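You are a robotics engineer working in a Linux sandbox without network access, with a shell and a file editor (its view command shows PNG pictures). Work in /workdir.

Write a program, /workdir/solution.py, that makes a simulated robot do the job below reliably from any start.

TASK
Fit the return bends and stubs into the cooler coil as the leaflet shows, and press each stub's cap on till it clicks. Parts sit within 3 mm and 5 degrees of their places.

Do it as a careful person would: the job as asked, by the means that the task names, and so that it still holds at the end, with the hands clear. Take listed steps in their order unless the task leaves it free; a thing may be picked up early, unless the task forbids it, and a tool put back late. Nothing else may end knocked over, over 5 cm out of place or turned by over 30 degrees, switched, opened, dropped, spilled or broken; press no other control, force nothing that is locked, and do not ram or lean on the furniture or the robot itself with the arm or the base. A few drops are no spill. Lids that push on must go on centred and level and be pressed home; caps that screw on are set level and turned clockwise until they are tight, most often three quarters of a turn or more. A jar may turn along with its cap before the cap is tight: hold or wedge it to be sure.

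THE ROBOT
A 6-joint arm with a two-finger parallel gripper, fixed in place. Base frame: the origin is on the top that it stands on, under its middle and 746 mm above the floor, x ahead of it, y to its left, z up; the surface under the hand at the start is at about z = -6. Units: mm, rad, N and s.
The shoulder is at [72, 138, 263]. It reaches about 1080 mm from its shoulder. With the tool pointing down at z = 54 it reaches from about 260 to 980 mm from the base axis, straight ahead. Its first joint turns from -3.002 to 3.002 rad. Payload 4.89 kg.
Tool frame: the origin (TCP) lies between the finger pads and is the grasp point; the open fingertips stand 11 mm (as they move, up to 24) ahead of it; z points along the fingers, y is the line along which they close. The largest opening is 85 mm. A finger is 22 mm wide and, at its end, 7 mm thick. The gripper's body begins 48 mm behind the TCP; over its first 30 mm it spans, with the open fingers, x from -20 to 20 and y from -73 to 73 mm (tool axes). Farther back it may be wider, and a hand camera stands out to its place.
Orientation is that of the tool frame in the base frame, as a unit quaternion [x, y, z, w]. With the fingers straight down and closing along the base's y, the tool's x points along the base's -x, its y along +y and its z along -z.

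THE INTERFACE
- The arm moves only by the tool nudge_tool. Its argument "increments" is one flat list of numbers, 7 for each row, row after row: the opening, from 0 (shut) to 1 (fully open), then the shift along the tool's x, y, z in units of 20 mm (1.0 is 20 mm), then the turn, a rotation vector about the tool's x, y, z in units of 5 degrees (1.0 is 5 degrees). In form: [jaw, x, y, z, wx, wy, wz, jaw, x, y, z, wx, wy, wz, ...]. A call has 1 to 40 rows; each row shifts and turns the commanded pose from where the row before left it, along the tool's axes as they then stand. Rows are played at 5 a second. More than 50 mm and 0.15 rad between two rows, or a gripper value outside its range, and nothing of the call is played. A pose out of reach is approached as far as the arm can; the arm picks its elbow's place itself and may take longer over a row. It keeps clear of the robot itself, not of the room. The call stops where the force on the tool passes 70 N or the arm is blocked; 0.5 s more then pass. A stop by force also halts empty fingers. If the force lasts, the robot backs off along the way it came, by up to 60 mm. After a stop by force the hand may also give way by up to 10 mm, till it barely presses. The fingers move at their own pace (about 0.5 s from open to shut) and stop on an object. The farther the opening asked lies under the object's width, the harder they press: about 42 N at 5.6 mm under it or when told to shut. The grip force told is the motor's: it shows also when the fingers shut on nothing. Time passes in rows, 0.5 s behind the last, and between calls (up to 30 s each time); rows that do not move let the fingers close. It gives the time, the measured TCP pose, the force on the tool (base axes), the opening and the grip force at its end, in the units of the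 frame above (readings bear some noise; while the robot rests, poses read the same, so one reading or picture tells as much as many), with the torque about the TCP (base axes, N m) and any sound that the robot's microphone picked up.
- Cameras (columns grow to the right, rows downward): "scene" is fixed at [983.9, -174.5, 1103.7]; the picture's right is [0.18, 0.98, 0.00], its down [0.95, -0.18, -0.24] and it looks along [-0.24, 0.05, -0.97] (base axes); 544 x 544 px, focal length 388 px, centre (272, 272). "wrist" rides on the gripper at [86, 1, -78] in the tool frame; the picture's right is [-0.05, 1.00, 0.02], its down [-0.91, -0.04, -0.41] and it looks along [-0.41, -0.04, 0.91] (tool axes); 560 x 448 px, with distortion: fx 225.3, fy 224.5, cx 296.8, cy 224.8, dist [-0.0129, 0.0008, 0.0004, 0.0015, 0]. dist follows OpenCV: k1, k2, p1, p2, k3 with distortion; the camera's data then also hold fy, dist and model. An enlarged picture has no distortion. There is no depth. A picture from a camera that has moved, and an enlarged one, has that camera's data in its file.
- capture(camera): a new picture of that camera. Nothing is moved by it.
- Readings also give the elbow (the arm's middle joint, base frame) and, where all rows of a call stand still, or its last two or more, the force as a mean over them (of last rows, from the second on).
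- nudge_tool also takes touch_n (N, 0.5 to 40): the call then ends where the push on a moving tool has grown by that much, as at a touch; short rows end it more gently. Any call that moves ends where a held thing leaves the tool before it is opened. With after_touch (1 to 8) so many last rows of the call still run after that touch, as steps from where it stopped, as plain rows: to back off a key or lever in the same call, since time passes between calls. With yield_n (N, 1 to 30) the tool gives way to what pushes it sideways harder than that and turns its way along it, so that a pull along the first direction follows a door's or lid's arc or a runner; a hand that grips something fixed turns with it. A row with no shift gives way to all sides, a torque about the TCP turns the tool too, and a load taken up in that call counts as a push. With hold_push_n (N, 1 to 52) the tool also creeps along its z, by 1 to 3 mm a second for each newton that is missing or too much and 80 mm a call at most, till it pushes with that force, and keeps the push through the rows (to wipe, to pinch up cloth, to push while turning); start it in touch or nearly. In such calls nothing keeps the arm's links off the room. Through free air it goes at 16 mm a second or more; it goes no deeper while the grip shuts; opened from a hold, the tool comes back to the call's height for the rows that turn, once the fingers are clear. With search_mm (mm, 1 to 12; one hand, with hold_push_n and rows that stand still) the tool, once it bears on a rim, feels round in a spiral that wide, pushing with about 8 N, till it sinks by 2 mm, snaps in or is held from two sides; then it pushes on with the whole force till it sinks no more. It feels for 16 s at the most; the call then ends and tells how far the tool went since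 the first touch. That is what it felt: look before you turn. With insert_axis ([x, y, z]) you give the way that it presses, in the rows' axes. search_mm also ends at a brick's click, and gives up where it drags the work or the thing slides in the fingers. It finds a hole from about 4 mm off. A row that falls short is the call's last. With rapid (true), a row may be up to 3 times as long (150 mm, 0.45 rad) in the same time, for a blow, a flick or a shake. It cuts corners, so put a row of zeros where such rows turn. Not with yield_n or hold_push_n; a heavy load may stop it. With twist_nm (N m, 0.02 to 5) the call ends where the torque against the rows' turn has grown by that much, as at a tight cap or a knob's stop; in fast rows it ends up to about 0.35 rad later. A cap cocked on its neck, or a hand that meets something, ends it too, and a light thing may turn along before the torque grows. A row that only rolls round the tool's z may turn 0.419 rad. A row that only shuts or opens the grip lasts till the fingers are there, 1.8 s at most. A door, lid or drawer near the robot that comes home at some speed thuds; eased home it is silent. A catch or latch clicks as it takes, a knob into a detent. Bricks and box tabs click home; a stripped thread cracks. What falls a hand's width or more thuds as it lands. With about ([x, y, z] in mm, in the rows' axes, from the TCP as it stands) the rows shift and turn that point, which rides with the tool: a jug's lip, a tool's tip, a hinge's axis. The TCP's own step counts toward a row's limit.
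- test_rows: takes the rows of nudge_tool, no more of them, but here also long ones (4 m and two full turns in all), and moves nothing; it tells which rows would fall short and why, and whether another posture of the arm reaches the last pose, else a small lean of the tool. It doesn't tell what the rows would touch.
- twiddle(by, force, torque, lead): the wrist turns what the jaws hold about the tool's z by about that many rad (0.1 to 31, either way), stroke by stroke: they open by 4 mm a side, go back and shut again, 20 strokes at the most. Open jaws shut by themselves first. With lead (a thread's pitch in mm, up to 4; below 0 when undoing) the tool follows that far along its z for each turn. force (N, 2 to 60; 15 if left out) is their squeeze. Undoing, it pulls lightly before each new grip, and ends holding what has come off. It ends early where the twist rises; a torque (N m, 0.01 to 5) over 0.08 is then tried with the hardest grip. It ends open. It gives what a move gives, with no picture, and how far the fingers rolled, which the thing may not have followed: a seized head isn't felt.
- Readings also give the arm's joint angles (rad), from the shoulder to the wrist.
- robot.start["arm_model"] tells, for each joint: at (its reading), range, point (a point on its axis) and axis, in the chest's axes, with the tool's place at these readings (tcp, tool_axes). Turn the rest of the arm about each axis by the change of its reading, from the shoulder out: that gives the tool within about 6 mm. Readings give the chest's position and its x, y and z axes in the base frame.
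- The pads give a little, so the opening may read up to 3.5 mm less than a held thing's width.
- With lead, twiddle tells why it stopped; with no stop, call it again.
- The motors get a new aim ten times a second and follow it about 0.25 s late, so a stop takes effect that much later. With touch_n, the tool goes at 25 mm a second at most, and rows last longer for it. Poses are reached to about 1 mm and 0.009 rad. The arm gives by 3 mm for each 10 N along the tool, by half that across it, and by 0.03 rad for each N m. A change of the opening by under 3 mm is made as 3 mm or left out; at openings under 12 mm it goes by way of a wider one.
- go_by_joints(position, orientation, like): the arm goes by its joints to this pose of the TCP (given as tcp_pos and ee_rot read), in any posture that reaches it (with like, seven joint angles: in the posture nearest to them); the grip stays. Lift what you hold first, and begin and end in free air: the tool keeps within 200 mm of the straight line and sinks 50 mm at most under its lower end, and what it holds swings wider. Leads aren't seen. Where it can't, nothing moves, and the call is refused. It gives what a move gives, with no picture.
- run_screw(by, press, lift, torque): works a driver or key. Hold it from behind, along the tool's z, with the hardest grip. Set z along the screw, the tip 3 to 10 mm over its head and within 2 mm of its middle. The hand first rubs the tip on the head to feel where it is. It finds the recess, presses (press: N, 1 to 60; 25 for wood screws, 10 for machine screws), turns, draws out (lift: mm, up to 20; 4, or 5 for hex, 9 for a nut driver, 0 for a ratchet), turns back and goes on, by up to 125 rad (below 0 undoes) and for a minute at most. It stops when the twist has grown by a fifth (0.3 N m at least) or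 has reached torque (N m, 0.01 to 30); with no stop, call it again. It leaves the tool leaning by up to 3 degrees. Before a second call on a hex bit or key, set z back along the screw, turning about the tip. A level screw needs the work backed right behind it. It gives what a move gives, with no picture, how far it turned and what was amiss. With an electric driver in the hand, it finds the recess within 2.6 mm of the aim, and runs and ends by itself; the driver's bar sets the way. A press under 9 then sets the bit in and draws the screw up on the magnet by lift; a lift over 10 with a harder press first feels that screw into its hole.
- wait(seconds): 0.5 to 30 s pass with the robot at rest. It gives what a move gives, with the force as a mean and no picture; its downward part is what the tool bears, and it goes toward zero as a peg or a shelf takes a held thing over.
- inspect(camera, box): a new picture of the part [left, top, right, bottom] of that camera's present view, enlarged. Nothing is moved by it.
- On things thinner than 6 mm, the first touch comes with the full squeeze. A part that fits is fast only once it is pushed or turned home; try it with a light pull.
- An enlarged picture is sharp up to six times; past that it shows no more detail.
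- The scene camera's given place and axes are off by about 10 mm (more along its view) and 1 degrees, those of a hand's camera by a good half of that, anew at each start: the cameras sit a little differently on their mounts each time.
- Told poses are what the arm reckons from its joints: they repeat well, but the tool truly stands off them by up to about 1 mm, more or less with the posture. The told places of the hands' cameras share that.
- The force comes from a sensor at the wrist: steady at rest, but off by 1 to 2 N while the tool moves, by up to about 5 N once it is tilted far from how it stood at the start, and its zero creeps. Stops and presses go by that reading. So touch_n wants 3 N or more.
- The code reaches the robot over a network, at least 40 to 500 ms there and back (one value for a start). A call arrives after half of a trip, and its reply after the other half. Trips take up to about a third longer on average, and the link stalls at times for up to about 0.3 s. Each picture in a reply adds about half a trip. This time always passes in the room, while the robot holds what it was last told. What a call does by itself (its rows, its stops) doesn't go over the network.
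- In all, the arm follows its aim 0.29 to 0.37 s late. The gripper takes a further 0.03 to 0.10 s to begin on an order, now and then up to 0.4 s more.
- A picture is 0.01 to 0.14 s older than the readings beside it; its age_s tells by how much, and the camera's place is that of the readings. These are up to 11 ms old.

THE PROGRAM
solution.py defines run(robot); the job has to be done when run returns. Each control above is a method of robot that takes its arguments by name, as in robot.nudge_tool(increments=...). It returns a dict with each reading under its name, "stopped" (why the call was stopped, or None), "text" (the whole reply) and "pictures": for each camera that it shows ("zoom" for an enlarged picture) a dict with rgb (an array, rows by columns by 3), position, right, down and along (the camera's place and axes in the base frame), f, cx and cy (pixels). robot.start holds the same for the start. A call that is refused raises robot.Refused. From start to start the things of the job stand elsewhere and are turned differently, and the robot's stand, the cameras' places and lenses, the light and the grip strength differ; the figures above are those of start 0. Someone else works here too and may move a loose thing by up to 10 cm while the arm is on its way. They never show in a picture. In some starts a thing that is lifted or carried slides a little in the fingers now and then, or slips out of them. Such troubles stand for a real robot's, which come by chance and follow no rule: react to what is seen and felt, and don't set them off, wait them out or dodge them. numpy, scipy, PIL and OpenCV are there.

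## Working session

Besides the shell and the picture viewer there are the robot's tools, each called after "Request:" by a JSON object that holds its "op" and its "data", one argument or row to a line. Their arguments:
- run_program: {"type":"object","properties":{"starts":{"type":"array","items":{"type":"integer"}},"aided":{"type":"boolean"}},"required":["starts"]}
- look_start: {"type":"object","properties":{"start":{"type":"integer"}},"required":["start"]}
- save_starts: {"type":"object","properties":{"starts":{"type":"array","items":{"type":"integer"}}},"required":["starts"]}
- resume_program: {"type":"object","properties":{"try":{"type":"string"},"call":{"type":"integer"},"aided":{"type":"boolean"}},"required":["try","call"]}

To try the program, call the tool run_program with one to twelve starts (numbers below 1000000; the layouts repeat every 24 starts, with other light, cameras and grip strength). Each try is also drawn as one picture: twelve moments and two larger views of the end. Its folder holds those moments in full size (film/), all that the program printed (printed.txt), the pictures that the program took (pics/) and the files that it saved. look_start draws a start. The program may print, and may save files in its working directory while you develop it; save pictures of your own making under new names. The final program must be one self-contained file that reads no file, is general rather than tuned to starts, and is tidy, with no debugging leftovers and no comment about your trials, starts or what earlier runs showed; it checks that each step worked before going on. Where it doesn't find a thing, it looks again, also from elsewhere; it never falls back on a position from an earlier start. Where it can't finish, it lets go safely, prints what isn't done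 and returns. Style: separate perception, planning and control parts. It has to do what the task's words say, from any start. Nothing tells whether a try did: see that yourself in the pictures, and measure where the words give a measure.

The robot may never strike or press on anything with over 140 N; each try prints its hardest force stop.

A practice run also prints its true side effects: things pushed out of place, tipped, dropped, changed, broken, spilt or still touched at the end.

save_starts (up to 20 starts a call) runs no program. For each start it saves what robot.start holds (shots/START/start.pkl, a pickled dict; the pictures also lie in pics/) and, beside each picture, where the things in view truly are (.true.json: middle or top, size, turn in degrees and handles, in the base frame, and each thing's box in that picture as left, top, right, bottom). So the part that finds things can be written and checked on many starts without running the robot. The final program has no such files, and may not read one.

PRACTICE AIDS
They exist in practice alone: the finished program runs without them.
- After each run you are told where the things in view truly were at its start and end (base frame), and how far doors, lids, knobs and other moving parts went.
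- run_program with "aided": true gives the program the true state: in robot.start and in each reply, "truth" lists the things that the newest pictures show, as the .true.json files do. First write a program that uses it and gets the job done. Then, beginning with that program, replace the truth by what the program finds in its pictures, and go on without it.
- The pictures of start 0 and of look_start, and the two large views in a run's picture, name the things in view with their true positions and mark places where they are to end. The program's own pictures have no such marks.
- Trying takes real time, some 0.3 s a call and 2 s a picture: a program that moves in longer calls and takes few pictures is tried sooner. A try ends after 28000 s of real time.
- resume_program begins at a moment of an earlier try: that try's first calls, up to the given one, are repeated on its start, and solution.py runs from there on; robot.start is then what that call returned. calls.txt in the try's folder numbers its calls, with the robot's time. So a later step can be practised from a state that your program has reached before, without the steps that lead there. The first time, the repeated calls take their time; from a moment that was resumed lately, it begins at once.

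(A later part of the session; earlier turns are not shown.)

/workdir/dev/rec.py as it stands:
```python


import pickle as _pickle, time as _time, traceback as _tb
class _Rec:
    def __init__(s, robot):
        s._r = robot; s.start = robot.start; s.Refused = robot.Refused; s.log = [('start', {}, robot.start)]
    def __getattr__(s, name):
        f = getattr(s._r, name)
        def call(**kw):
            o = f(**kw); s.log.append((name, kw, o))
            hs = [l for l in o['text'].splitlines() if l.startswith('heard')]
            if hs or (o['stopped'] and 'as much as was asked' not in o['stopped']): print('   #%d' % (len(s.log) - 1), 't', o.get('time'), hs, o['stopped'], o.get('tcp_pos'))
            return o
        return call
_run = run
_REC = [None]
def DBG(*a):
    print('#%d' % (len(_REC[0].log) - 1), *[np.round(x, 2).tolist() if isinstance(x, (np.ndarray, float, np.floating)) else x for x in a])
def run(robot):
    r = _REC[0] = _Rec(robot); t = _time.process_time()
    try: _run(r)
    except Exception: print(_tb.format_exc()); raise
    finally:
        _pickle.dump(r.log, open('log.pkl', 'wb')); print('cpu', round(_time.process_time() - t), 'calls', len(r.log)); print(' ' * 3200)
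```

```bash
cd /workdir && wc -l dev/src/*.py dev/rec.py && cat dev/src/00_head.py
```

```text
   294 dev/src/00_head.py
   360 dev/src/20_view.py
   312 dev/src/30_parts.py
   251 dev/src/40_arm.py
   217 dev/src/50_grasp.py
   119 dev/src/60_ctl.py
   537 dev/src/70_job.py
    24 dev/rec.py
  2114 total
"""Fits return bends, stubs and caps into a cooler coil as its leaflet shows.

The file has four parts: shapes (what the things are like), perception (what the
pictures show), planning (grasps, viewpoints, paths) and control (what the robot does).
Lengths are in mm, angles in rad and forces in N. Poses are 4 x 4 matrices in the base frame.
"""
import copy
import itertools

import cv2
import numpy as np
from scipy import ndimage
from scipy.optimize import least_squares
from scipy.spatial import cKDTree
from scipy.spatial.transform import Rotation

# ======================================================================================
# Shapes
# ======================================================================================

UP = np.array([0.0, 0.0, 1.0])


def unit(v):
    v = np.asarray(v, float)
    return v / np.maximum(np.linalg.norm(v, axis=-1, keepdims=True), 1e-9)


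def norm(v):
    return np.linalg.norm(v, axis=-1)


def wrap(angle):
    return (angle + np.pi) % (2 * np.pi) - np.pi


def angle_between(a, b):
    return np.arccos(np.clip(np.sum(unit(a) * unit(b), -1), -1, 1))


def turn(axis, angle):
    """Rotation matrices about the x (0), y (1) or z (2) axis."""
    angle = np.asarray(angle, float)
    i, j = (axis + 1) % 3, (axis + 2) % 3
    m = np.zeros(angle.shape + (3, 3))
    m[..., axis, axis] = 1
    m[..., i, i] = m[..., j, j] = np.cos(angle)
    m[..., j, i] = np.sin(angle)
    m[..., i, j] = -np.sin(angle)
    return m


def from_rotvec(w):
    return Rotation.from_rotvec(w).as_matrix()


def to_rotvec(m):
    return Rotation.from_matrix(m).as_rotvec()


def make_pose(axes, place):
    axes, place = np.asarray(axes, float), np.asarray(place, float)
    pose = np.zeros(np.broadcast_shapes(axes.shape[:-2], place.shape[:-1]) + (4, 4))
    pose[..., :3, :3], pose[..., :3, 3], pose[..., 3, 3] = axes, place, 1
    return pose


def shifted(pose, shift):
    return make_pose(pose[..., :3, :3], pose[..., :3, 3] + shift)


def inverse(pose):
    return np.linalg.inv(pose)


def to_base(pose, points):
    """Points (n x 3) given in the frame of each pose, in the base frame."""
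    return points @ np.swapaxes(pose[..., :3, :3], -1, -2) + pose[..., None, :3, 3]


def to_local(pose, points):
    return (points - pose[..., None, :3, 3]) @ pose[..., :3, :3]


def at(pose, point):
    return pose[..., :3, :3] @ np.asarray(point, float) + pose[..., :3, 3]


def circle(radius, count):
    a = np.arange(count) * 2 * np.pi / count
    return radius * np.column_stack([np.cos(a), np.sin(a), np.zeros(count)])


def level_grid(xs, ys, z):
    x, y = np.meshgrid(xs, ys, indexing="ij")
    return np.stack([x, y, np.full(x.shape, float(z))], -1)


def box_distance(points, half):
    """Signed distance of points from a box about the origin."""
    d = np.abs(points) - half
    return norm(np.maximum(d, 0)) + np.minimum(d.max(-1), 0)


def make_balls(middles, radius):
    middles = np.reshape(middles, (-1, 3))
    return np.column_stack([middles, np.full(len(middles), float(radius))])


def moved_balls(pose, balls):
    return np.column_stack([to_base(pose, balls[:, :3]), balls[:, 3]])


def joined(balls):
    return np.vstack([np.zeros((0, 4)), *balls])


class Box:
    SIGNS = np.array(list(itertools.product((-1.0, 1.0), repeat=3)))

    def __init__(self, frame, low, high):
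        self.half = np.abs(np.subtract(high, low)) / 2
        self.pose = make_pose(frame[:3, :3], at(frame, np.add(low, high) / 2))

    def corners(self):
        return to_base(self.pose, self.SIGNS * self.half)

    def distance(self, points):
        return box_distance((points - self.pose[:3, 3]) @ self.pose[:3, :3], self.half)

    def entry(self, eye, points, margin=0.0):
        """Where the lines of sight to the points enter the box, as a share of their length; inf for a miss."""
        axes = self.pose[:3, :3]
        origin, rays = (eye - self.pose[:3, 3]) @ axes, (points - eye) @ axes + 1e-9
        a, b = (-self.half - margin - origin) / rays, (self.half + margin - origin) / rays
        enter, leave = np.minimum(a, b).max(-1), np.maximum(a, b).min(-1)
        return np.where((enter < leave) & (leave > 0), enter, np.inf)

    def edge_points(self, spacing):
        c = self.corners()
        points = [c]
        for a, b in itertools.combinations(range(8), 2):
            if a ^ b in (1, 2, 4):
                points.append(np.linspace(c[a], c[b], int(norm(c[a] - c[b]) / spacing) + 2)[1:-1])
        return np.vstack(points)


class Coil:
    """The coil. Its frame lies in the middle of the socket rims, the IN socket at -x, -y.

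    The sizes here and those of the parts hold for a pitch of 50 mm and scale with it.
    """

    PITCH = 50.0
    COLUMNS, ROWS = 5, 4
    GRID = np.array([(i - 2, j - 1.5, 0) for j in range(4) for i in range(5)])
    INLET, OUTLET = 0, 4
    MOUTH_RADIUS = 9.5
    SOCKET_HEIGHT = 20.0
    SEAT_DEPTH = 12.0
    HEIGHT = 95.3

    def __init__(self, x, y, z, yaw, pitch):
        self.values = np.array([x, y, z, yaw, pitch])
        self.pose = make_pose(turn(2, yaw), [x, y, z])
        self.scale = pitch / self.PITCH
        self.sockets = to_base(self.pose, self.GRID * pitch)
        self.plate = z - self.SOCKET_HEIGHT * self.scale
        self.bench = z - self.HEIGHT * self.scale

    def boxes(self):
        s = self.scale
        return [Box(self.pose, np.array([-127, -105, -self.HEIGHT]) * s, np.array([127, 102, -self.SOCKET_HEIGHT]) * s),
                Box(self.pose, np.array([-142, -110, -self.HEIGHT]) * s, np.array([142, 107, 14 - self.HEIGHT]) * s)]

    def balls(self):
        return make_balls(self.sockets[:, None] - np.outer([8, 14], UP) * self.scale, 10.5 * self.scale)


class Leaflet:
    """A leaflet on its easel. Its frame lies mid-way along its foot; lengths are shares of its width."""

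    LEAN, LENGTH, DEPTH = np.radians(30), 0.73, 0.47
    USUAL_WIDTH = 420.0
    PLAN_PITCH = 0.0583
    PLAN = np.array([0.2996, 0.1663, 0]) + Coil.GRID * PLAN_PITCH
    LONG_STUB_TOPS = np.array([[-0.177, 0.209, 0], [0.034, 0.182, 0]])

    def __init__(self, x, y, z, yaw, width):
        self.values = np.array([x, y, z, yaw, width])
        self.width = width
        self.pose = make_pose(turn(2, yaw), [x, y, z])
        self.sheet = self.pose @ make_pose(turn(0, np.pi / 2 - self.LEAN), [0, 0, 0])
        self.plan = self.on_sheet(self.PLAN)

    def on_sheet(self, points):
        return to_base(self.sheet, points * self.width)

    def top_edge(self, shares=(-0.5, 0.5)):
        return self.on_sheet(np.array([(share, self.LENGTH, 0) for share in shares]))

    def offset_from(self, other):
        return norm(self.top_edge() - other.top_edge()).max()

    def moved(self, change):
        pose = change @ self.pose
        return Leaflet(*pose[:3, 3], np.arctan2(pose[1, 0], pose[0, 0]), self.width)

    def board(self):
        w = self.width
        return Box(self.sheet, (-w / 2, 0, -6), (w / 2, self.LENGTH * w, 0))

    def boxes(self):
        """The board, its foot plate, and the room that its struts take."""
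        w = self.width
        slope = self.pose @ make_pose(turn(0, 0.43), [0, self.DEPTH * w, 0])
        return [self.board(), Box(self.pose, (-w / 2, 0, 0), (w / 2, self.DEPTH * w, 6)),
                Box(slope, (-0.34 * w, -0.16 * w, 0), (0.34 * w, 0, 0.37 * w)),
                Box(slope, (-0.34 * w, -4, 0), (0.34 * w, 0, 0.48 * w))]


class Shape:
    """A kind of part: a round body along a centre line. Its frame lies under its middle, z up."""

    def __init__(self, name, colour, count, radius, height, span=0.0, corner=0.0):
        self.name, self.colour, self.count = name, colour, count
        self.radius, self.height, self.span = radius, height, span
        self.is_cap = colour != "copper"
        self.middle = height / 2 * UP
        knots = np.outer([0, height], UP)
        if span:
            a = np.linspace(0, np.pi / 2, 40)
            arc = [span / 2 - corner, 0, height - radius - corner] + corner * np.column_stack([np.cos(a), 0 * a, np.sin(a)])
            half = np.vstack([[span / 2, 0, 0], arc])
            knots = np.vstack([half * [-1, 1, 1], half[::-1]])
        run = np.concatenate([[0], np.cumsum(norm(np.diff(knots, axis=0)))])
        along = np.linspace(0, run[-1], 2 * int(run[-1] / 5) + 1)
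        self.line = np.column_stack([np.interp(along, run, k) for k in knots.T])
        self.tangents = unit(np.gradient(self.line, axis=0))
        inner = np.minimum(along, run[-1] - along) > 0.6 * radius
        self.balls = make_balls(self.line[inner], radius)
        ring = circle(radius, 24)
        across = np.cross([0, 1, 0], self.tangents)
        self.skin = self.line[:, None] + across[:, None] * ring[:, :1] + ring * [0, 1, 0]


class Kit:
    """The parts that go into a coil of some scale."""

    def __init__(self, scale):
        tube, corner = 8.0 * scale, 25.0 * scale
        self.long_bend = Shape("long bend", "copper", 3, tube, 55 * scale, Coil.PITCH * np.sqrt(2) * scale, corner)
        self.short_bend = Shape("short bend", "copper", 6, tube, 55 * scale, Coil.PITCH * scale, corner)
        self.long_stub = Shape("long stub", "copper", 1, tube, 90 * scale)
        self.short_stub = Shape("short stub", "copper", 1, tube, 60 * scale)
        self.red_cap = Shape("red cap", "red", 1, 10.8 * scale, 16 * scale)
        self.blue_cap = Shape("blue cap", "blue", 1, 10.8 * scale, 16 * scale)
        self.shapes = [self.long_bend, self.short_bend, self.long_stub, self.short_stub, self.red_cap, self.blue_cap]


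class Part:
    """A part at a pose; match is the share of its outline that the pictures confirm."""

    def __init__(self, shape, pose, match=1.0):
        self.shape, self.pose, self.match = shape, pose, match

    @property
    def middle(self):
        return at(self.pose, self.shape.middle)

    @property
    def tilt(self):
        return angle_between(self.pose[:3, 2], UP)

    @property
    def foot(self):
        return to_base(self.pose, self.shape.skin)[..., 2].min()

    @property
    def top(self):
        return at(self.pose, self.shape.height * UP)

    def balls(self):
        return moved_balls(self.pose, self.shape.balls)

    def overlaps(self, other):
        return cKDTree(self.balls()[:, :3]).query(other.balls()[:, :3])[0].min() < 10

    def offset_from(self, other):
        """The farthest that its centre line lies from another part's, whichever way round."""
        a, b = to_base(self.pose, self.shape.line), to_base(other.pose, self.shape.line)
        return min(norm(a - b).max(), norm(a - b[::-1]).max())
```

```bash
cd /workdir && cat dev/src/60_ctl.py
```

```text
# ======================================================================================
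# Control
# ======================================================================================


class Trouble(Exception):
    """A step did not work out."""


class Arm:
    """Moves the tool and takes pictures. Keeps the commanded pose, from which rows are counted."""

    ROW_SHIFT, ROW_TURN, MAX_ROWS = 46.0, 0.14, 40

    def __init__(self, robot):
        self.robot = robot
        self.kinematics = Kinematics(robot.start)
        self._read(robot.start)
        self.aim = self.pose
        self.jaw = min(self.opening, FULL_OPENING)
        self.mounts = {"wrist": Mount(), "scene": Mount()}
        self.frames = {name: View(robot.start["pictures"][name], mount) for name, mount in self.mounts.items()}
        self.camera_on_tool = inverse(self.pose) @ self.frames["wrist"].told
        self.heard = []

    def _read(self, reply):
        self.pose = make_pose(Rotation.from_quat(reply["ee_rot"]).as_matrix(), reply["tcp_pos"])
        self.joints = np.array(reply["joint angles"], float)[Kinematics.JOINTS]
        self.opening = float(reply["opening"])
        self.force = np.array(reply.get("mean force", reply["contact_force"]), float)
        self.stopped = reply["stopped"]

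    def play(self, poses, **options):
        """Moves the commanded pose through these poses, a row each; tells whether all were played."""
        for first in range(0, len(poses), self.MAX_ROWS):
            batch = np.array([self.aim, *poses[first:first + self.MAX_ROWS]])
            steps = inverse(batch[:-1]) @ batch[1:]
            rows = np.column_stack([np.full(len(steps), self.jaw / FULL_OPENING), steps[:, :3, 3] / 20,
                                    to_rotvec(steps[:, :3, :3]) / np.radians(5)])
            reply = self.robot.nudge_tool(increments=rows.round(5).ravel().tolist(), **options)
            self._read(reply)
            self.heard += [line for line in reply["text"].splitlines() if line.startswith("heard")]
            if self.stopped:
                self.aim = self.pose
                return False
            self.aim = batch[-1]
        return True

    def follow(self, path):
        """Plays a path of joints in as few rows as its bends allow."""
        poses = self.kinematics.forward(path)
        kept, last = [], self.aim
        for i, pose in enumerate(poses[:-1]):
            step = inverse(last) @ poses[i + 1]
            heading = pose[:3, 3] - last[:3, 3]
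            onward = poses[min(i + 2, len(poses) - 1), :3, 3] - pose[:3, 3]
            corner = min(norm(heading), norm(onward)) > 3 and angle_between(heading, onward) > 0.9
            if corner or norm(step[:3, 3]) > self.ROW_SHIFT or norm(to_rotvec(step[:3, :3])) > self.ROW_TURN:
                kept.append(pose)
                last = pose
        corners = [self.aim, *kept, poses[-1]]
        return self.play([pose for a, b in zip(corners, corners[1:]) for pose in self._between(a, b, self.ROW_SHIFT)])

    def _between(self, start, goal, step):
        shift = goal[:3, 3] - start[:3, 3]
        rotvec = to_rotvec(start[:3, :3].T @ goal[:3, :3])
        count = int(max(norm(shift) / step, norm(rotvec) / self.ROW_TURN)) + 1
        shares = np.arange(1, count + 1)[:, None] / count
        return make_pose(start[:3, :3] @ from_rotvec(shares * rotvec), start[:3, 3] + shares * shift)

    def line(self, goal, step=25.0, rest=0, **options):
        """Moves the commanded pose straight to a goal, by step mm a row."""
        return self.play([*self._between(self.aim, goal, step), *[goal] * rest], **options)

    def shift(self, shift, step=10.0, **options):
        return self.line(shifted(self.aim, shift), step, **options)

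    def back_off(self, distance):
        return self.line(backed(self.aim, distance), 10.0)

    def settle(self, goal, tolerance=0.3):
        """Trims the commanded pose till the measured one is at a goal close by."""
        for _ in range(5):
            shift = goal[:3, 3] - self.pose[:3, 3]
            rotvec = to_rotvec(goal[:3, :3] @ self.pose[:3, :3].T)
            if norm(shift * [1, 1, 0.5]) + 30 * norm(rotvec) < tolerance:
                break
            if not self.line(make_pose(from_rotvec(0.8 * rotvec) @ self.aim[:3, :3], self.aim[:3, 3] + 0.8 * shift)):
                raise Trouble(f"the arm stopped ({self.stopped})")

    def grip(self, opening):
        self.jaw = opening
        self.play([self.aim] * 2)

    def travel(self, room, goal, load=None):
        """Goes to a pose in free air by a way that keeps clear of the room."""
        joints, fits = self.kinematics.solve(goal)
        opening = self.opening if load is not None else max(self.opening, self.jaw)
        path = plan_path(room, self.joints, joints, opening, load) if fits else None
        if path is None:
            raise Trouble("there is no clear way for the arm")
        if not self.follow(path):
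            raise Trouble(f"the arm stopped on its way ({self.stopped})")

    def look(self, target, radius, camera="wrist"):
        """An enlarged view of a ball about a target."""
        frame = copy.copy(self.frames[camera])
        if camera == "wrist":
            frame.told = self.pose @ self.camera_on_tool
        sight = tool_axes(unit(target - frame.eye), 0.0)
        pixels = frame.project(target + circle(radius, 16) @ sight.T)
        low = np.clip(pixels.min(0), 0, frame.size - 40)
        return self.enlarge(camera, [*low, *np.clip(pixels.max(0), low + 40, frame.size)])

    def enlarge(self, camera, box):
        reply = self.robot.inspect(camera=camera, box=[int(round(edge)) for edge in box])
        return View(reply["pictures"]["zoom"], self.mounts[camera], gripper_boxes(self.opening, self.pose))
```

```bash
cd /workdir && cat dev/src/70_job.py
```

```text
class Lookout:
    """Takes the cameras where they are needed and keeps the scene up to date."""

    USUAL_RIM = 89.0
    EASEL_HEIGHT = 310.0
    SIGHTS = cone(np.radians([0, 14, 27, 38, 50]), 12)
    EASEL_PLACES = (((0, 260, 0), (190, 110), 0.36), ((30, 875, np.pi), (230, 150), 0.66))
    CALIBRATION = ((260, 0.0, 0.0, 1.6), (170, 0.35, 1.6, 0.8), (260, 0.6, 0.0, 0.0),
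                   (170, 0.0, 0.0, -0.8), (260, 0.6, -1.6, -1.2), (200, 0.45, 3.1, -1.8))

    def __init__(self, arm):
        self.arm = arm
        self.scene = None
        self.heading = arm.joints[0]
        self.sightings = []
        self.watched = None

    def room(self):
        """Till the easels are known, the arm stays above their height and does not swing its shoulder."""
        if self.heading is None:
            return self.scene.room()
        return Room(self.arm.kinematics, self.EASEL_HEIGHT, ROBOT_STAND, heading=self.heading)

    def raised_joints(self, heading):
        return np.array([heading, -0.3, 1.65, 1.35, np.pi / 2, 0.0])

    def withdraw(self):
        """Draws the hand up and in, without a swing of the first joint."""
        arm = self.arm
        arm.travel(self.room(), arm.kinematics.forward(self.raised_joints(arm.joints[0])))

    def view(self, target, radius, distance, fault=None, spin=None):
        """A view of a ball from a side that has not been used for it; fault(eye) tells what speaks against an eye."""
        arm, room = self.arm, self.room()
        ranges = np.array([1.0, 1.35, 1.8, 2.5]) * distance
        ranges = ranges[ranges < 800]
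        sights = np.tile(self.SIGHTS, (len(ranges), 1))
        eyes = target - np.repeat(ranges, len(self.SIGHTS))[:, None] * sights
        costs = 2.5 * np.log(norm(eyes - target) / distance) + [fault(eye) if fault else 0 for eye in eyes]
        used = [sight for place, sight in self.sightings if norm(place - target) < 15]
        for age, sight in enumerate(reversed(used[-4:] if spin is None else [])):
            costs += 4 * 0.5 ** age * ramp(angle_between(sights, sight), 0.85, 0)
        poses = plan_viewpoint(room, arm.camera_on_tool[:3, 3], arm.joints, arm.jaw, target, radius, eyes, costs, spin)
        for pose in itertools.islice(poses, 8):
            path = plan_path(room, arm.joints, arm.kinematics.solve(pose)[0], max(arm.jaw, arm.opening))
            if path is not None:
                if not arm.follow(path):
                    raise Trouble(f"the arm stopped on its way ({arm.stopped})")
                arm.play([arm.aim])
                view = arm.look(target, radius)
                self.sightings.append((target, unit(target - view.eye)))
                return view
        raise Trouble("the camera can't be brought to look at a place")

    def scene_views(self):
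        for x, y in ((122, 122), (0, 0), (244, 0), (0, 244), (244, 244)):
            yield self.arm.enlarge("scene", [x, y, x + 300, y + 300])

    def spot_coil(self):
        """Finds the coil roughly: with the scene camera, else with the hand camera from several places."""
        self.withdraw()
        places = (turn(2, a) @ [620, 0, self.USUAL_RIM] for a in (0, -0.6, 0.6, -1.2, 1.2))
        best = 0.4, None, None
        for view in itertools.chain(self.scene_views(), (self.view(place, 300, 560) for place in places)):
            best = max(best, (*find_coil(view, self.USUAL_RIM), view), key=lambda found: found[0])
            if best[0] > 0.65:
                break
        _, coil, self.first_view = best
        if coil is None:
            raise Trouble("the coil is not to be seen")
        self.first_view.mount.cast = colour_cast(self.first_view, coil)
        self.scene = Scene(self.arm.kinematics, coil)
        DBG("coil seen", best[0], coil.values)

    def spot_easels(self):
        """Finds the easels that stand behind the coil, from high up, with a first calibration of the camera."""
        scene = self.scene
        self.calibrate(2.0)
        for (x, y, yaw), reach, swing in self.EASEL_PLACES:
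            width = scene.easels[0].width if scene.easels else Leaflet.USUAL_WIDTH
            guess = Leaflet(*scene.on_bench(x, y), scene.coil.values[3] + yaw, width)
            easel = self.locate_easel(guess, reach, swing, bool(scene.easels))
            if easel:
                scene.easels.append(easel)
            elif not scene.easels:
                raise Trouble("the leaflet is not to be seen")
        self.heading = None

    def locate_easel(self, guess, reach, swing, sized=True):
        line_maps = []
        for count in range(1, 6):
            line_maps.append(LineMap(self.view(at(guess.pose, (0, 100, 110)), 260 + reach[0] / 2, 560)))
            if count >= 3:
                support, easel = find_easel(line_maps, guess, reach, swing, sized)
                DBG("easel", support, easel.values)
                if support > 0.42:
                    return easel
        return None

    def calibrate(self, distance=1.0):
        """Measures the coil and the hand camera's mount together, from views with the hand turned all ways."""
        scene, mount = self.scene, self.arm.mounts["wrist"]
        for _ in range(3):
            views = [self.view(scene.coil.pose[:3, 3], 200, 420, self.hiding(scene.coil.sockets))]
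            quality, coil = find_coil(views[0], scene.coil.values[2])
            if quality < 0.4:
                continue
            middle = coil.pose[:3, 3]
            outward = np.arctan2(*(middle - self.arm.kinematics.shoulder)[1::-1])
            for length, lean, side, spin in self.CALIBRATION:
                sight = turn(2, outward + side) @ [np.sin(lean), 0, -np.cos(lean)]
                views.append(self.view(middle, 135, length * distance, lambda eye: 3 * angle_between(middle - eye, sight), spin))
            coil, error, misfit = fit_coil_and_mount(views, coil)
            DBG("calibrated", coil.values, error, misfit)
            if misfit < 0.6 * distance:
                mount.set(error)
                mount.cast = colour_cast(views[0], coil)
                scene.coil, scene.kit = coil, Kit(coil.scale)
                return
        raise Trouble("the coil's sockets can't be measured")

    def hiding(self, points):
        """How much speaks against an eye for seeing some points: things in between, or too steep a look."""
        boxes = self.scene.clutter().boxes
        points = points[np.min([box.distance(points) for box in boxes], 0) > 0]

        def fault(eye):
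            if not len(points):
                return 0.0
            hidden = np.min([box.entry(eye, points) for box in boxes], 0) < 1
            return 6 * hidden.mean() + 1.5 * abs(angle_between(eye - points.mean(0), UP) - 0.45)

        return fault

    def read_leaflet(self):
        """Reads the plan till two views agree; gives its links and whether the long stub goes in at IN."""
        scene, readings = self.scene, {}
        for _ in range(6):
            easel = scene.easels[0]
            target, facing = easel.on_sheet(np.array([[0.1, 0.17, 0]]))[0], easel.sheet[:3, 2]
            view = self.view(target, 190, 380, lambda eye: 3 * angle_between(eye - target, facing))
            found = find_leaflet(view, easel.pose[:3, 3] * [1, 1, 0] + scene.coil.bench * UP, 330)
            if found:
                scene.easels[0], links = found
                readings.setdefault(links, []).append(view)
                if len(readings[links]) == 2:
                    return links, long_stub_at_inlet(readings[links], scene.easels[0])
        raise Trouble("the leaflet can't be read")

    def area_views(self, middle, count):
        span = np.linspace(-120, 120, 7)
        fault = self.hiding(middle + level_grid(span, span, 15).reshape(-1, 3) @ self.scene.coil.pose[:3, :3].T)
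        views = []
        for _ in range(count):
            try:
                views.append(self.view(middle + 25 * UP, 200, 390, fault))
            except Trouble as trouble:
                DBG("no view", middle, trouble)
                break
        return views

    def survey(self):
        """Looks over the whole bench for loose parts."""
        scene = self.scene
        middles = [scene.on_bench(x, y) for x, y in ((-390, -65), (-390, 185), (-130, 185), (-130, -65),
                                                     (130, -65), (130, 185), (390, 185), (390, -65))]
        views = [view for middle in middles for view in self.area_views(middle, 2)]
        scene.update_parts(views, scene.on_bench(0, 0), np.inf)
        DBG("survey", *[(p.shape.name, p.middle.round().tolist(), round(float(p.match), 2)) for p in scene.parts])

    def rescan(self, place):
        """Looks again at the bench round a place."""
        middle = np.array([*place[:2], self.scene.coil.bench])
        views = self.area_views(middle, 3)
        if views:
            self.scene.update_parts(views, middle, 220)
        DBG("rescan", place, *[(p.shape.name, p.middle.round().tolist(), round(float(p.match), 2)) for p in self.scene.parts])

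    def examine(self, part, count=2):
        """Measures a part's pose from close by; gives the fitted part, and wide views from the same places."""
        scene = self.scene
        clutter = scene.clutter(part)
        full = 2 * len(part.shape.line) + 32

        def fault(eye):
            points, normals = outline(part, eye)
            beside = points + 1.5 * normals
            clear = ~clutter.confuses(eye, beside) & (np.min([box.entry(eye, beside) for box in clutter.boxes], 0) > 1)
            return 4 * (1 - clear.sum() / full) + 1.5 * abs(angle_between(eye - part.middle, UP) - 0.6)

        close, wide = [], []
        for _ in range(count + 1):
            close.append(self.view(part.middle, 62, 220, fault))
            wide.append(self.arm.look(part.middle, 170))
            if len(close) >= count:
                fitted = fit_part(close, part, clutter, tilt=0.05 if part.shape.is_cap else 0.3)
                if fitted.match > 0.8 or fitted.match < 0.35:
                    break
        DBG("examined", part.shape.name, fitted.middle, fitted.match, "tilt", np.degrees(fitted.tilt), "moved", fitted.offset_from(part))
        return fitted, wide


class Fitter:
    """Does the job: clears the way, fits the parts step by step, checks them and tidies up."""

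    GOOD_MATCH = 0.65
    FEELS = ((0, 0), (2.2, 0), (-2.2, 0), (0, 2), (0, -2), (4.4, 0), (-4.4, 0), (2.2, 2), (-2.2, -2), (2.2, -2), (-2.2, 2))

    def __init__(self, robot):
        self.arm = Arm(robot)
        self.lookout = Lookout(self.arm)
        self.steps = []
        self.held = None
        self.homes = []
        self.postures = np.zeros((0, 6))
        self.setbacks = []

    @property
    def scene(self):
        return self.lookout.scene

    def prepare(self):
        lookout = self.lookout
        lookout.spot_coil()
        lookout.spot_easels()
        corners = np.array([self.scene.on_bench(x, y) for x in (-480, 0, 480) for y in (-120, 150)])
        headings = self.arm.kinematics.aim(corners, np.tile(-UP, (len(corners), 1)), 0.0)[0][:, 0]
        headings = [*headings[norm(corners - self.arm.kinematics.shoulder * [1, 1, 0]) > 280], self.arm.joints[0]]
        self.make_room(np.array([lookout.raised_joints(h) for h in np.linspace(min(headings), max(headings), 24)]))
        lookout.calibrate()
        self.steps = plan_seats(self.scene.coil, self.scene.kit, *lookout.read_leaflet())
        lookout.survey()

    # ------------------------------------------------------------ easels

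    def make_room(self, postures):
        """Moves aside the easels that the arm would touch in these postures; tells whether any was moved."""
        scene, moved = self.scene, False
        self.postures = np.vstack([self.postures, postures])
        for index, easel in reversed(list(enumerate(scene.easels))):
            if Room(scene.kinematics, -np.inf, easel.boxes()).gap(postures, 30.0).min() > 6:
                continue
            views = [v for x in (-300, 300) for v in self.lookout.area_views(at(easel.pose, (x, 130, 0)), 2)]
            scene.update_ground(views + self.lookout.area_views(at(easel.pose, (0, 300, 0)), 2))
            shift = plan_easel_shift(scene, easel, self.postures)
            DBG("shift easel", index, easel.values, shift and shift[0].values)
            if shift:
                self.homes.append((index, easel))
                self.carry_easel(index, *shift)
                moved = True
        return moved

    def carry_easel(self, index, goal, grip):
        arm, scene = self.arm, self.scene
        easel = scene.easels[index]
        arm.jaw = EASEL_OPENING
        arm.travel(scene.room(), backed(grip, APPROACH + 15))
        try:
            if not arm.line(grip, 5.0, touch_n=5):
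                raise Trouble("the hand met the easel too early")
            for opening in (30.0, 15.0, 0.0):
                arm.grip(opening)
            DBG("easel gripped", arm.opening, arm.force)
            arm.shift(EASEL_LIFT * UP, 4.0)
            DBG("easel lifted", arm.opening, arm.force)
            way = easel_way(easel, goal, int(goal.offset_from(easel) / 12) + 2)
            carried = arm.play([change @ arm.aim for change in way])
            arm.shift(-EASEL_LIFT * UP, 3.0, touch_n=15)
            DBG("easel set", arm.opening, arm.force, arm.pose[2, 3] - grip[2, 3])
        finally:
            arm.grip(EASEL_OPENING)
            arm.back_off(APPROACH + 15)
        scene.easels[index] = goal
        scene.easels[index] = self.lookout.locate_easel(goal, (40, 40) if carried else (250, 200), 0.12 if carried else 0.8) or goal

    def put_easels_back(self):
        scene = self.scene
        while self.homes:
            index, home = self.homes[-1]
            for _ in range(3):
                grip = plan_easel_grip(scene, scene.easels[index], home)
                if grip is None:
                    raise Trouble("an easel can't be put back")
                self.carry_easel(index, home, grip)
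                if scene.easels[index].offset_from(home) < 25:
                    break
            self.homes.pop()

    # ------------------------------------------------------------ one part

    def confirm(self, part, shift):
        """The part's pose in one more picture from where the hand is; it has to be about where it was."""
        view = self.arm.look(part.middle, 30 + part.shape.height / 2)
        clutter = self.scene.clutter(part)
        seen = fit_part([view], part, clutter, (3 * shift, 2 * shift, 1.5, 1.5), shift, 0.012 * shift)
        count = outline_match([view], part, clutter)[1, 0]
        DBG("confirm", seen.match, count, to_local(self.arm.pose, np.array([seen.pose[:3, 3]]))[0] - to_local(self.arm.pose, np.array([part.pose[:3, 3]]))[0])
        if count < 12:
            return part
        if seen.match < 0.5 * count / (count + 6):
            raise Trouble(f"the {part.shape.name} is not where it was")
        return seen

    def pick(self, part, plan):
        arm, scene = self.arm, self.scene
        arm.jaw = plan.opening
        arm.travel(scene.room(), backed(plan.pick, APPROACH))
        arm.settle(backed(plan.pick, APPROACH), 0.8)
        self.confirm(part, 0.7)
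        if not arm.shift(APPROACH * plan.pick[:3, 2], 5.0, touch_n=6) and norm(arm.pose[:3, 3] - plan.pick[:3, 3]) > 2:
            raise Trouble(f"the fingers met something beside the {part.shape.name}")
        arm.settle(plan.pick, 0.6)
        seen = self.confirm(part, 0.7)
        arm.grip(0.0)
        DBG("gripped", arm.opening, plan.width, arm.force)
        if not -4.5 < arm.opening - 2 * part.shape.radius < 3.5:
            raise Trouble(f"the fingers did not close on the {part.shape.name}")
        scene.parts.remove(part)
        self.held = Part(part.shape, inverse(arm.pose) @ seen.pose)
        arm.shift(LIFT * UP, 6.0, rest=1)
        self.check_hold()

    def check_hold(self):
        """Makes sure that the part is still in the fingers, and sees whether it has slid."""
        arm, shape = self.arm, self.held.shape
        if arm.opening < shape.radius:
            raise Trouble(f"the {shape.name} slipped out of the fingers")
        self.held = Part(shape, inverse(arm.pose) @ self.confirm(Part(shape, arm.pose @ self.held.pose), 2.5).pose)

    def carry_over(self, goal, height):
        """Brings the held part to a height over a goal; gives the tool pose that puts it at the goal."""
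        arm = self.arm
        arm.travel(self.scene.room(), shifted(goal @ inverse(self.held.pose), height * UP), self.held.balls())
        arm.play([arm.aim])
        self.check_hold()
        return goal @ inverse(self.held.pose)

    def release(self):
        arm, opening = self.arm, 2 * self.held.shape.radius + JAW_PLAY
        arm.grip(opening)
        self.held = None
        arm.back_off(APPROACH)

    def set_down(self, goal):
        """Stands the held part on the bench."""
        arm, shape = self.arm, self.held.shape
        place = self.carry_over(goal, LIFT)
        arm.line(shifted(place, 6 * UP), 8.0)
        arm.settle(shifted(place, 6 * UP), 0.8)
        arm.shift(-10 * UP, 0.8, touch_n=3)
        self.scene.parts.append(Part(shape, arm.pose @ self.held.pose))
        self.release()

    def insert(self, goal):
        """Lowers the held part into its seat, feeling round for the mouth where it bears on the rim."""
        arm = self.arm
        depth = Coil.SEAT_DEPTH * self.scene.coil.scale
        place = self.carry_over(goal, LIFT + 10)
        across = unit(place[:3, 1] * [1, 1, 0])
        for along, sideways in self.FEELS:
            above = shifted(place, along * np.cross(across, UP) + sideways * across + (depth + 4) * UP)
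            arm.line(above, 6.0)
            arm.settle(above)
            arm.shift(-(depth + 12) * UP, 1.5, touch_n=9)
            short = arm.pose[2, 3] - place[2, 3]
            DBG("insert", along, sideways, "short", short, (arm.pose[:3, 3] - above[:3, 3])[:2], arm.force)
            if arm.opening < self.held.shape.radius or short < 0.5 * depth:
                return self.release()
            arm.shift(4 * UP)
        arm.shift(LIFT * UP)
        raise Trouble(f"the {self.held.shape.name} does not go in")

    def press(self, part, force):
        """Presses on a part's top with the shut fingertips, till it clicks or the force is reached."""
        arm, scene = self.arm, self.scene
        directions = cone(np.radians([0, 6, 12]), 8)
        axes = tool_axes(directions[:, None], np.arange(16)[None] * np.pi / 8).reshape(-1, 3, 3)
        tools = backed(make_pose(axes, part.top), fingertip(0.0))
        costs = crampedness(scene.room(part), tools, 0.0) + 5 * angle_between(axes[..., 2], -UP)
        costs += 0.05 * np.abs(arm.kinematics.solve(tools)[0][:, 5] - arm.joints[5])
        if not np.isfinite(costs.min()):
            raise Trouble(f"the {part.shape.name} can't be pressed")
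        tool = tools[costs.argmin()]
        arm.jaw = 0.0
        arm.travel(scene.room(), shifted(tool, 20 * UP))
        arm.settle(shifted(tool, 20 * UP), 0.6)
        arm.heard.clear()
        resting = arm.force[2]
        arm.shift(-30 * UP, 2.0, touch_n=5)
        first = arm.pose[2, 3]
        for _ in range(14):
            if arm.clicked() or arm.force[2] - resting > force:
                break
            arm.shift(-2 * UP, 1.0)
        DBG("pressed", first - tool[2, 3], arm.pose[:3, 3] - tool[:3, 3], arm.force, arm.heard)
        arm.line(shifted(tool, 30 * UP), 6.0)
        return arm.clicked()

    def check_seat(self, seat):
        """Looks at a part that was put in its seat, presses it home where needed, and notes how it sits."""
        scene = self.scene
        if seat.shape.is_cap:
            scene.seated[seat] = seat
            if not self.press(seat, 55):
                del scene.seated[seat]
                raise Trouble(f"the {seat.shape.name} did not click")
        for _ in range(2):
            scene.seated[seat] = seat
            part = scene.seated[seat] = self.lookout.examine(seat)[0]
            if part.match > self.GOOD_MATCH and part.offset_from(seat) < 2.5:
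                return
            if part.match < self.GOOD_MATCH or part.offset_from(seat) > 10:
                break
            self.press(part, 45)
        del scene.seated[seat]
        scene.parts.append(part)
        raise Trouble(f"the {seat.shape.name} does not sit right")

    def plan_move(self, part, seats):
        """A way into one of the seats, else to a place on the bench; gives (transfer, seat or None) or None."""
        scene = self.scene
        goals = [equal_poses(part.shape, seat.pose) for seat in seats]
        for room in (scene.room(part), scene.room(part, scene.ground)):
            direct = plan_transfer(room, part, np.vstack(goals)) if seats else None
            staged = None if direct and direct.cost < 1.3 else plan_transfer(room, part, *plan_rest_poses(scene, part))
            DBG("plan", part.shape.name, *[p and (round(p.cost, 2), int(np.degrees(angle_between(p.pick[:3, 2], -UP)))) for p in (direct, staged)])
            if direct and not (staged and staged.cost < direct.cost + 0.3):
                return direct, min(seats, key=Part(part.shape, direct.goal).offset_from)
            if staged:
                return staged, None
        return None

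    def free_part(self, part):
        """Clears the way to a part that can't be taken: moves an easel, or sets a neighbour aside."""
        scene = self.scene
        plan = plan_transfer(scene.room(part, *scene.easels), part, part.pose[None])
        if plan and self.make_room(scene.kinematics.solve(np.array([plan.pick, backed(plan.pick, APPROACH)]))[0]):
            return
        for other in sorted(scene.parts, key=lambda p: norm(p.middle - part.middle))[1:]:
            if norm(other.middle - part.middle) < 110 and self.plan_move(other, []):
                return self.move_part(other, [])
        raise Trouble(f"the {part.shape.name} is out of reach")

    def move_part(self, known, seats):
        """Takes a loose part to one of some seats, or a stage of the way there."""
        scene, lookout = self.scene, self.lookout
        part, wide = lookout.examine(known)
        scene.parts.remove(known)
        if part.match < self.GOOD_MATCH:
            raise Trouble(f"the {part.shape.name} is not where it was")
        scene.parts.append(part)
        scene.update_ground(wide)
        missed = scene.missed_parts(wide)
        if missed:
            return lookout.rescan(missed[0].middle)
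        move = self.plan_move(part, seats)
        if move is None:
            return self.free_part(part)
        plan, seat = move
        self.pick(part, plan)
        if seat is None:
            return self.set_down(plan.goal)
        self.insert(plan.goal)
        self.check_seat(seat)

    # ------------------------------------------------------------ the whole job

    def next_part(self, seats):
        """The loose part to take next: a sure one that has given no trouble, the farthest first."""
        def rank(part):
            troubles = sum(norm(place - part.middle) < 25 for place in self.setbacks)
            return troubles + 4 * max(0.75 - part.match, 0) - norm(part.middle[:2]) / 2000

        return min((p for p in self.scene.parts if any(p.shape is seat.shape for seat in seats)), key=rank, default=None)

    def free_hand(self):
        """Sets down what the fingers hold, opens them and backs away."""
        arm = self.arm
        if self.held and arm.opening > self.held.shape.radius:
            part = Part(self.held.shape, arm.pose @ self.held.pose)
            goals, costs = plan_rest_poses(self.scene, part)
            tools = goals @ inverse(self.held.pose)
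            costs = costs + crampedness(self.scene.room(), tools, 2 * part.shape.radius + JAW_PLAY)
            if len(costs) and np.isfinite(costs.min()):
                return self.set_down(goals[costs.argmin()])
            arm.shift(-300 * UP, 5.0, touch_n=4)
        self.held = None
        arm.grip(min(max(arm.jaw, arm.opening + JAW_PLAY if arm.jaw == 0 else 0), FULL_OPENING))
        if arm.pose[2, 3] < 200:
            arm.back_off(APPROACH)

    def do_step(self, seats):
        scene, surveys = self.scene, 0
        for _ in range(4 * len(seats) + 8):
            empty = [seat for seat in seats if seat not in scene.seated]
            part = self.next_part(empty)
            if not empty or (part is None and surveys == 2):
                return
            if part is None:
                surveys += 1
                self.lookout.survey()
                continue
            try:
                self.move_part(part, [seat for seat in empty if seat.shape is part.shape])
            except Trouble as trouble:
                print(f"Looking again: {trouble}.")
                place = self.arm.pose[:3, 3] if self.held else part.middle
                self.setbacks.append(part.middle)
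                self.free_hand()
                self.lookout.rescan(place)

    def fit_parts(self):
        *tubes, caps = self.steps
        for seats in tubes:
            self.do_step(seats)
        ready = []
        for stub, cap in zip(tubes[-1], caps):
            if stub in self.scene.seated:
                cap.pose = shifted(cap.pose, (self.scene.seated[stub].top - stub.top) * [1, 1, 0])
                ready.append(cap)
        self.do_step(ready)

    def run(self):
        for stage in (self.prepare, self.fit_parts, self.free_hand, self.put_easels_back, self.lookout.withdraw):
            try:
                stage()
            except Trouble as trouble:
                print(f"Given up: {trouble}.")
        left = [seat.shape.name for seats in self.steps for seat in seats if seat not in self.scene.seated]
        if left or not self.steps:
            print("Not fitted:", ", ".join(left) or "all parts")
        else:
            print("All parts are fitted.")


def run(robot):
    Fitter(robot).run()
```

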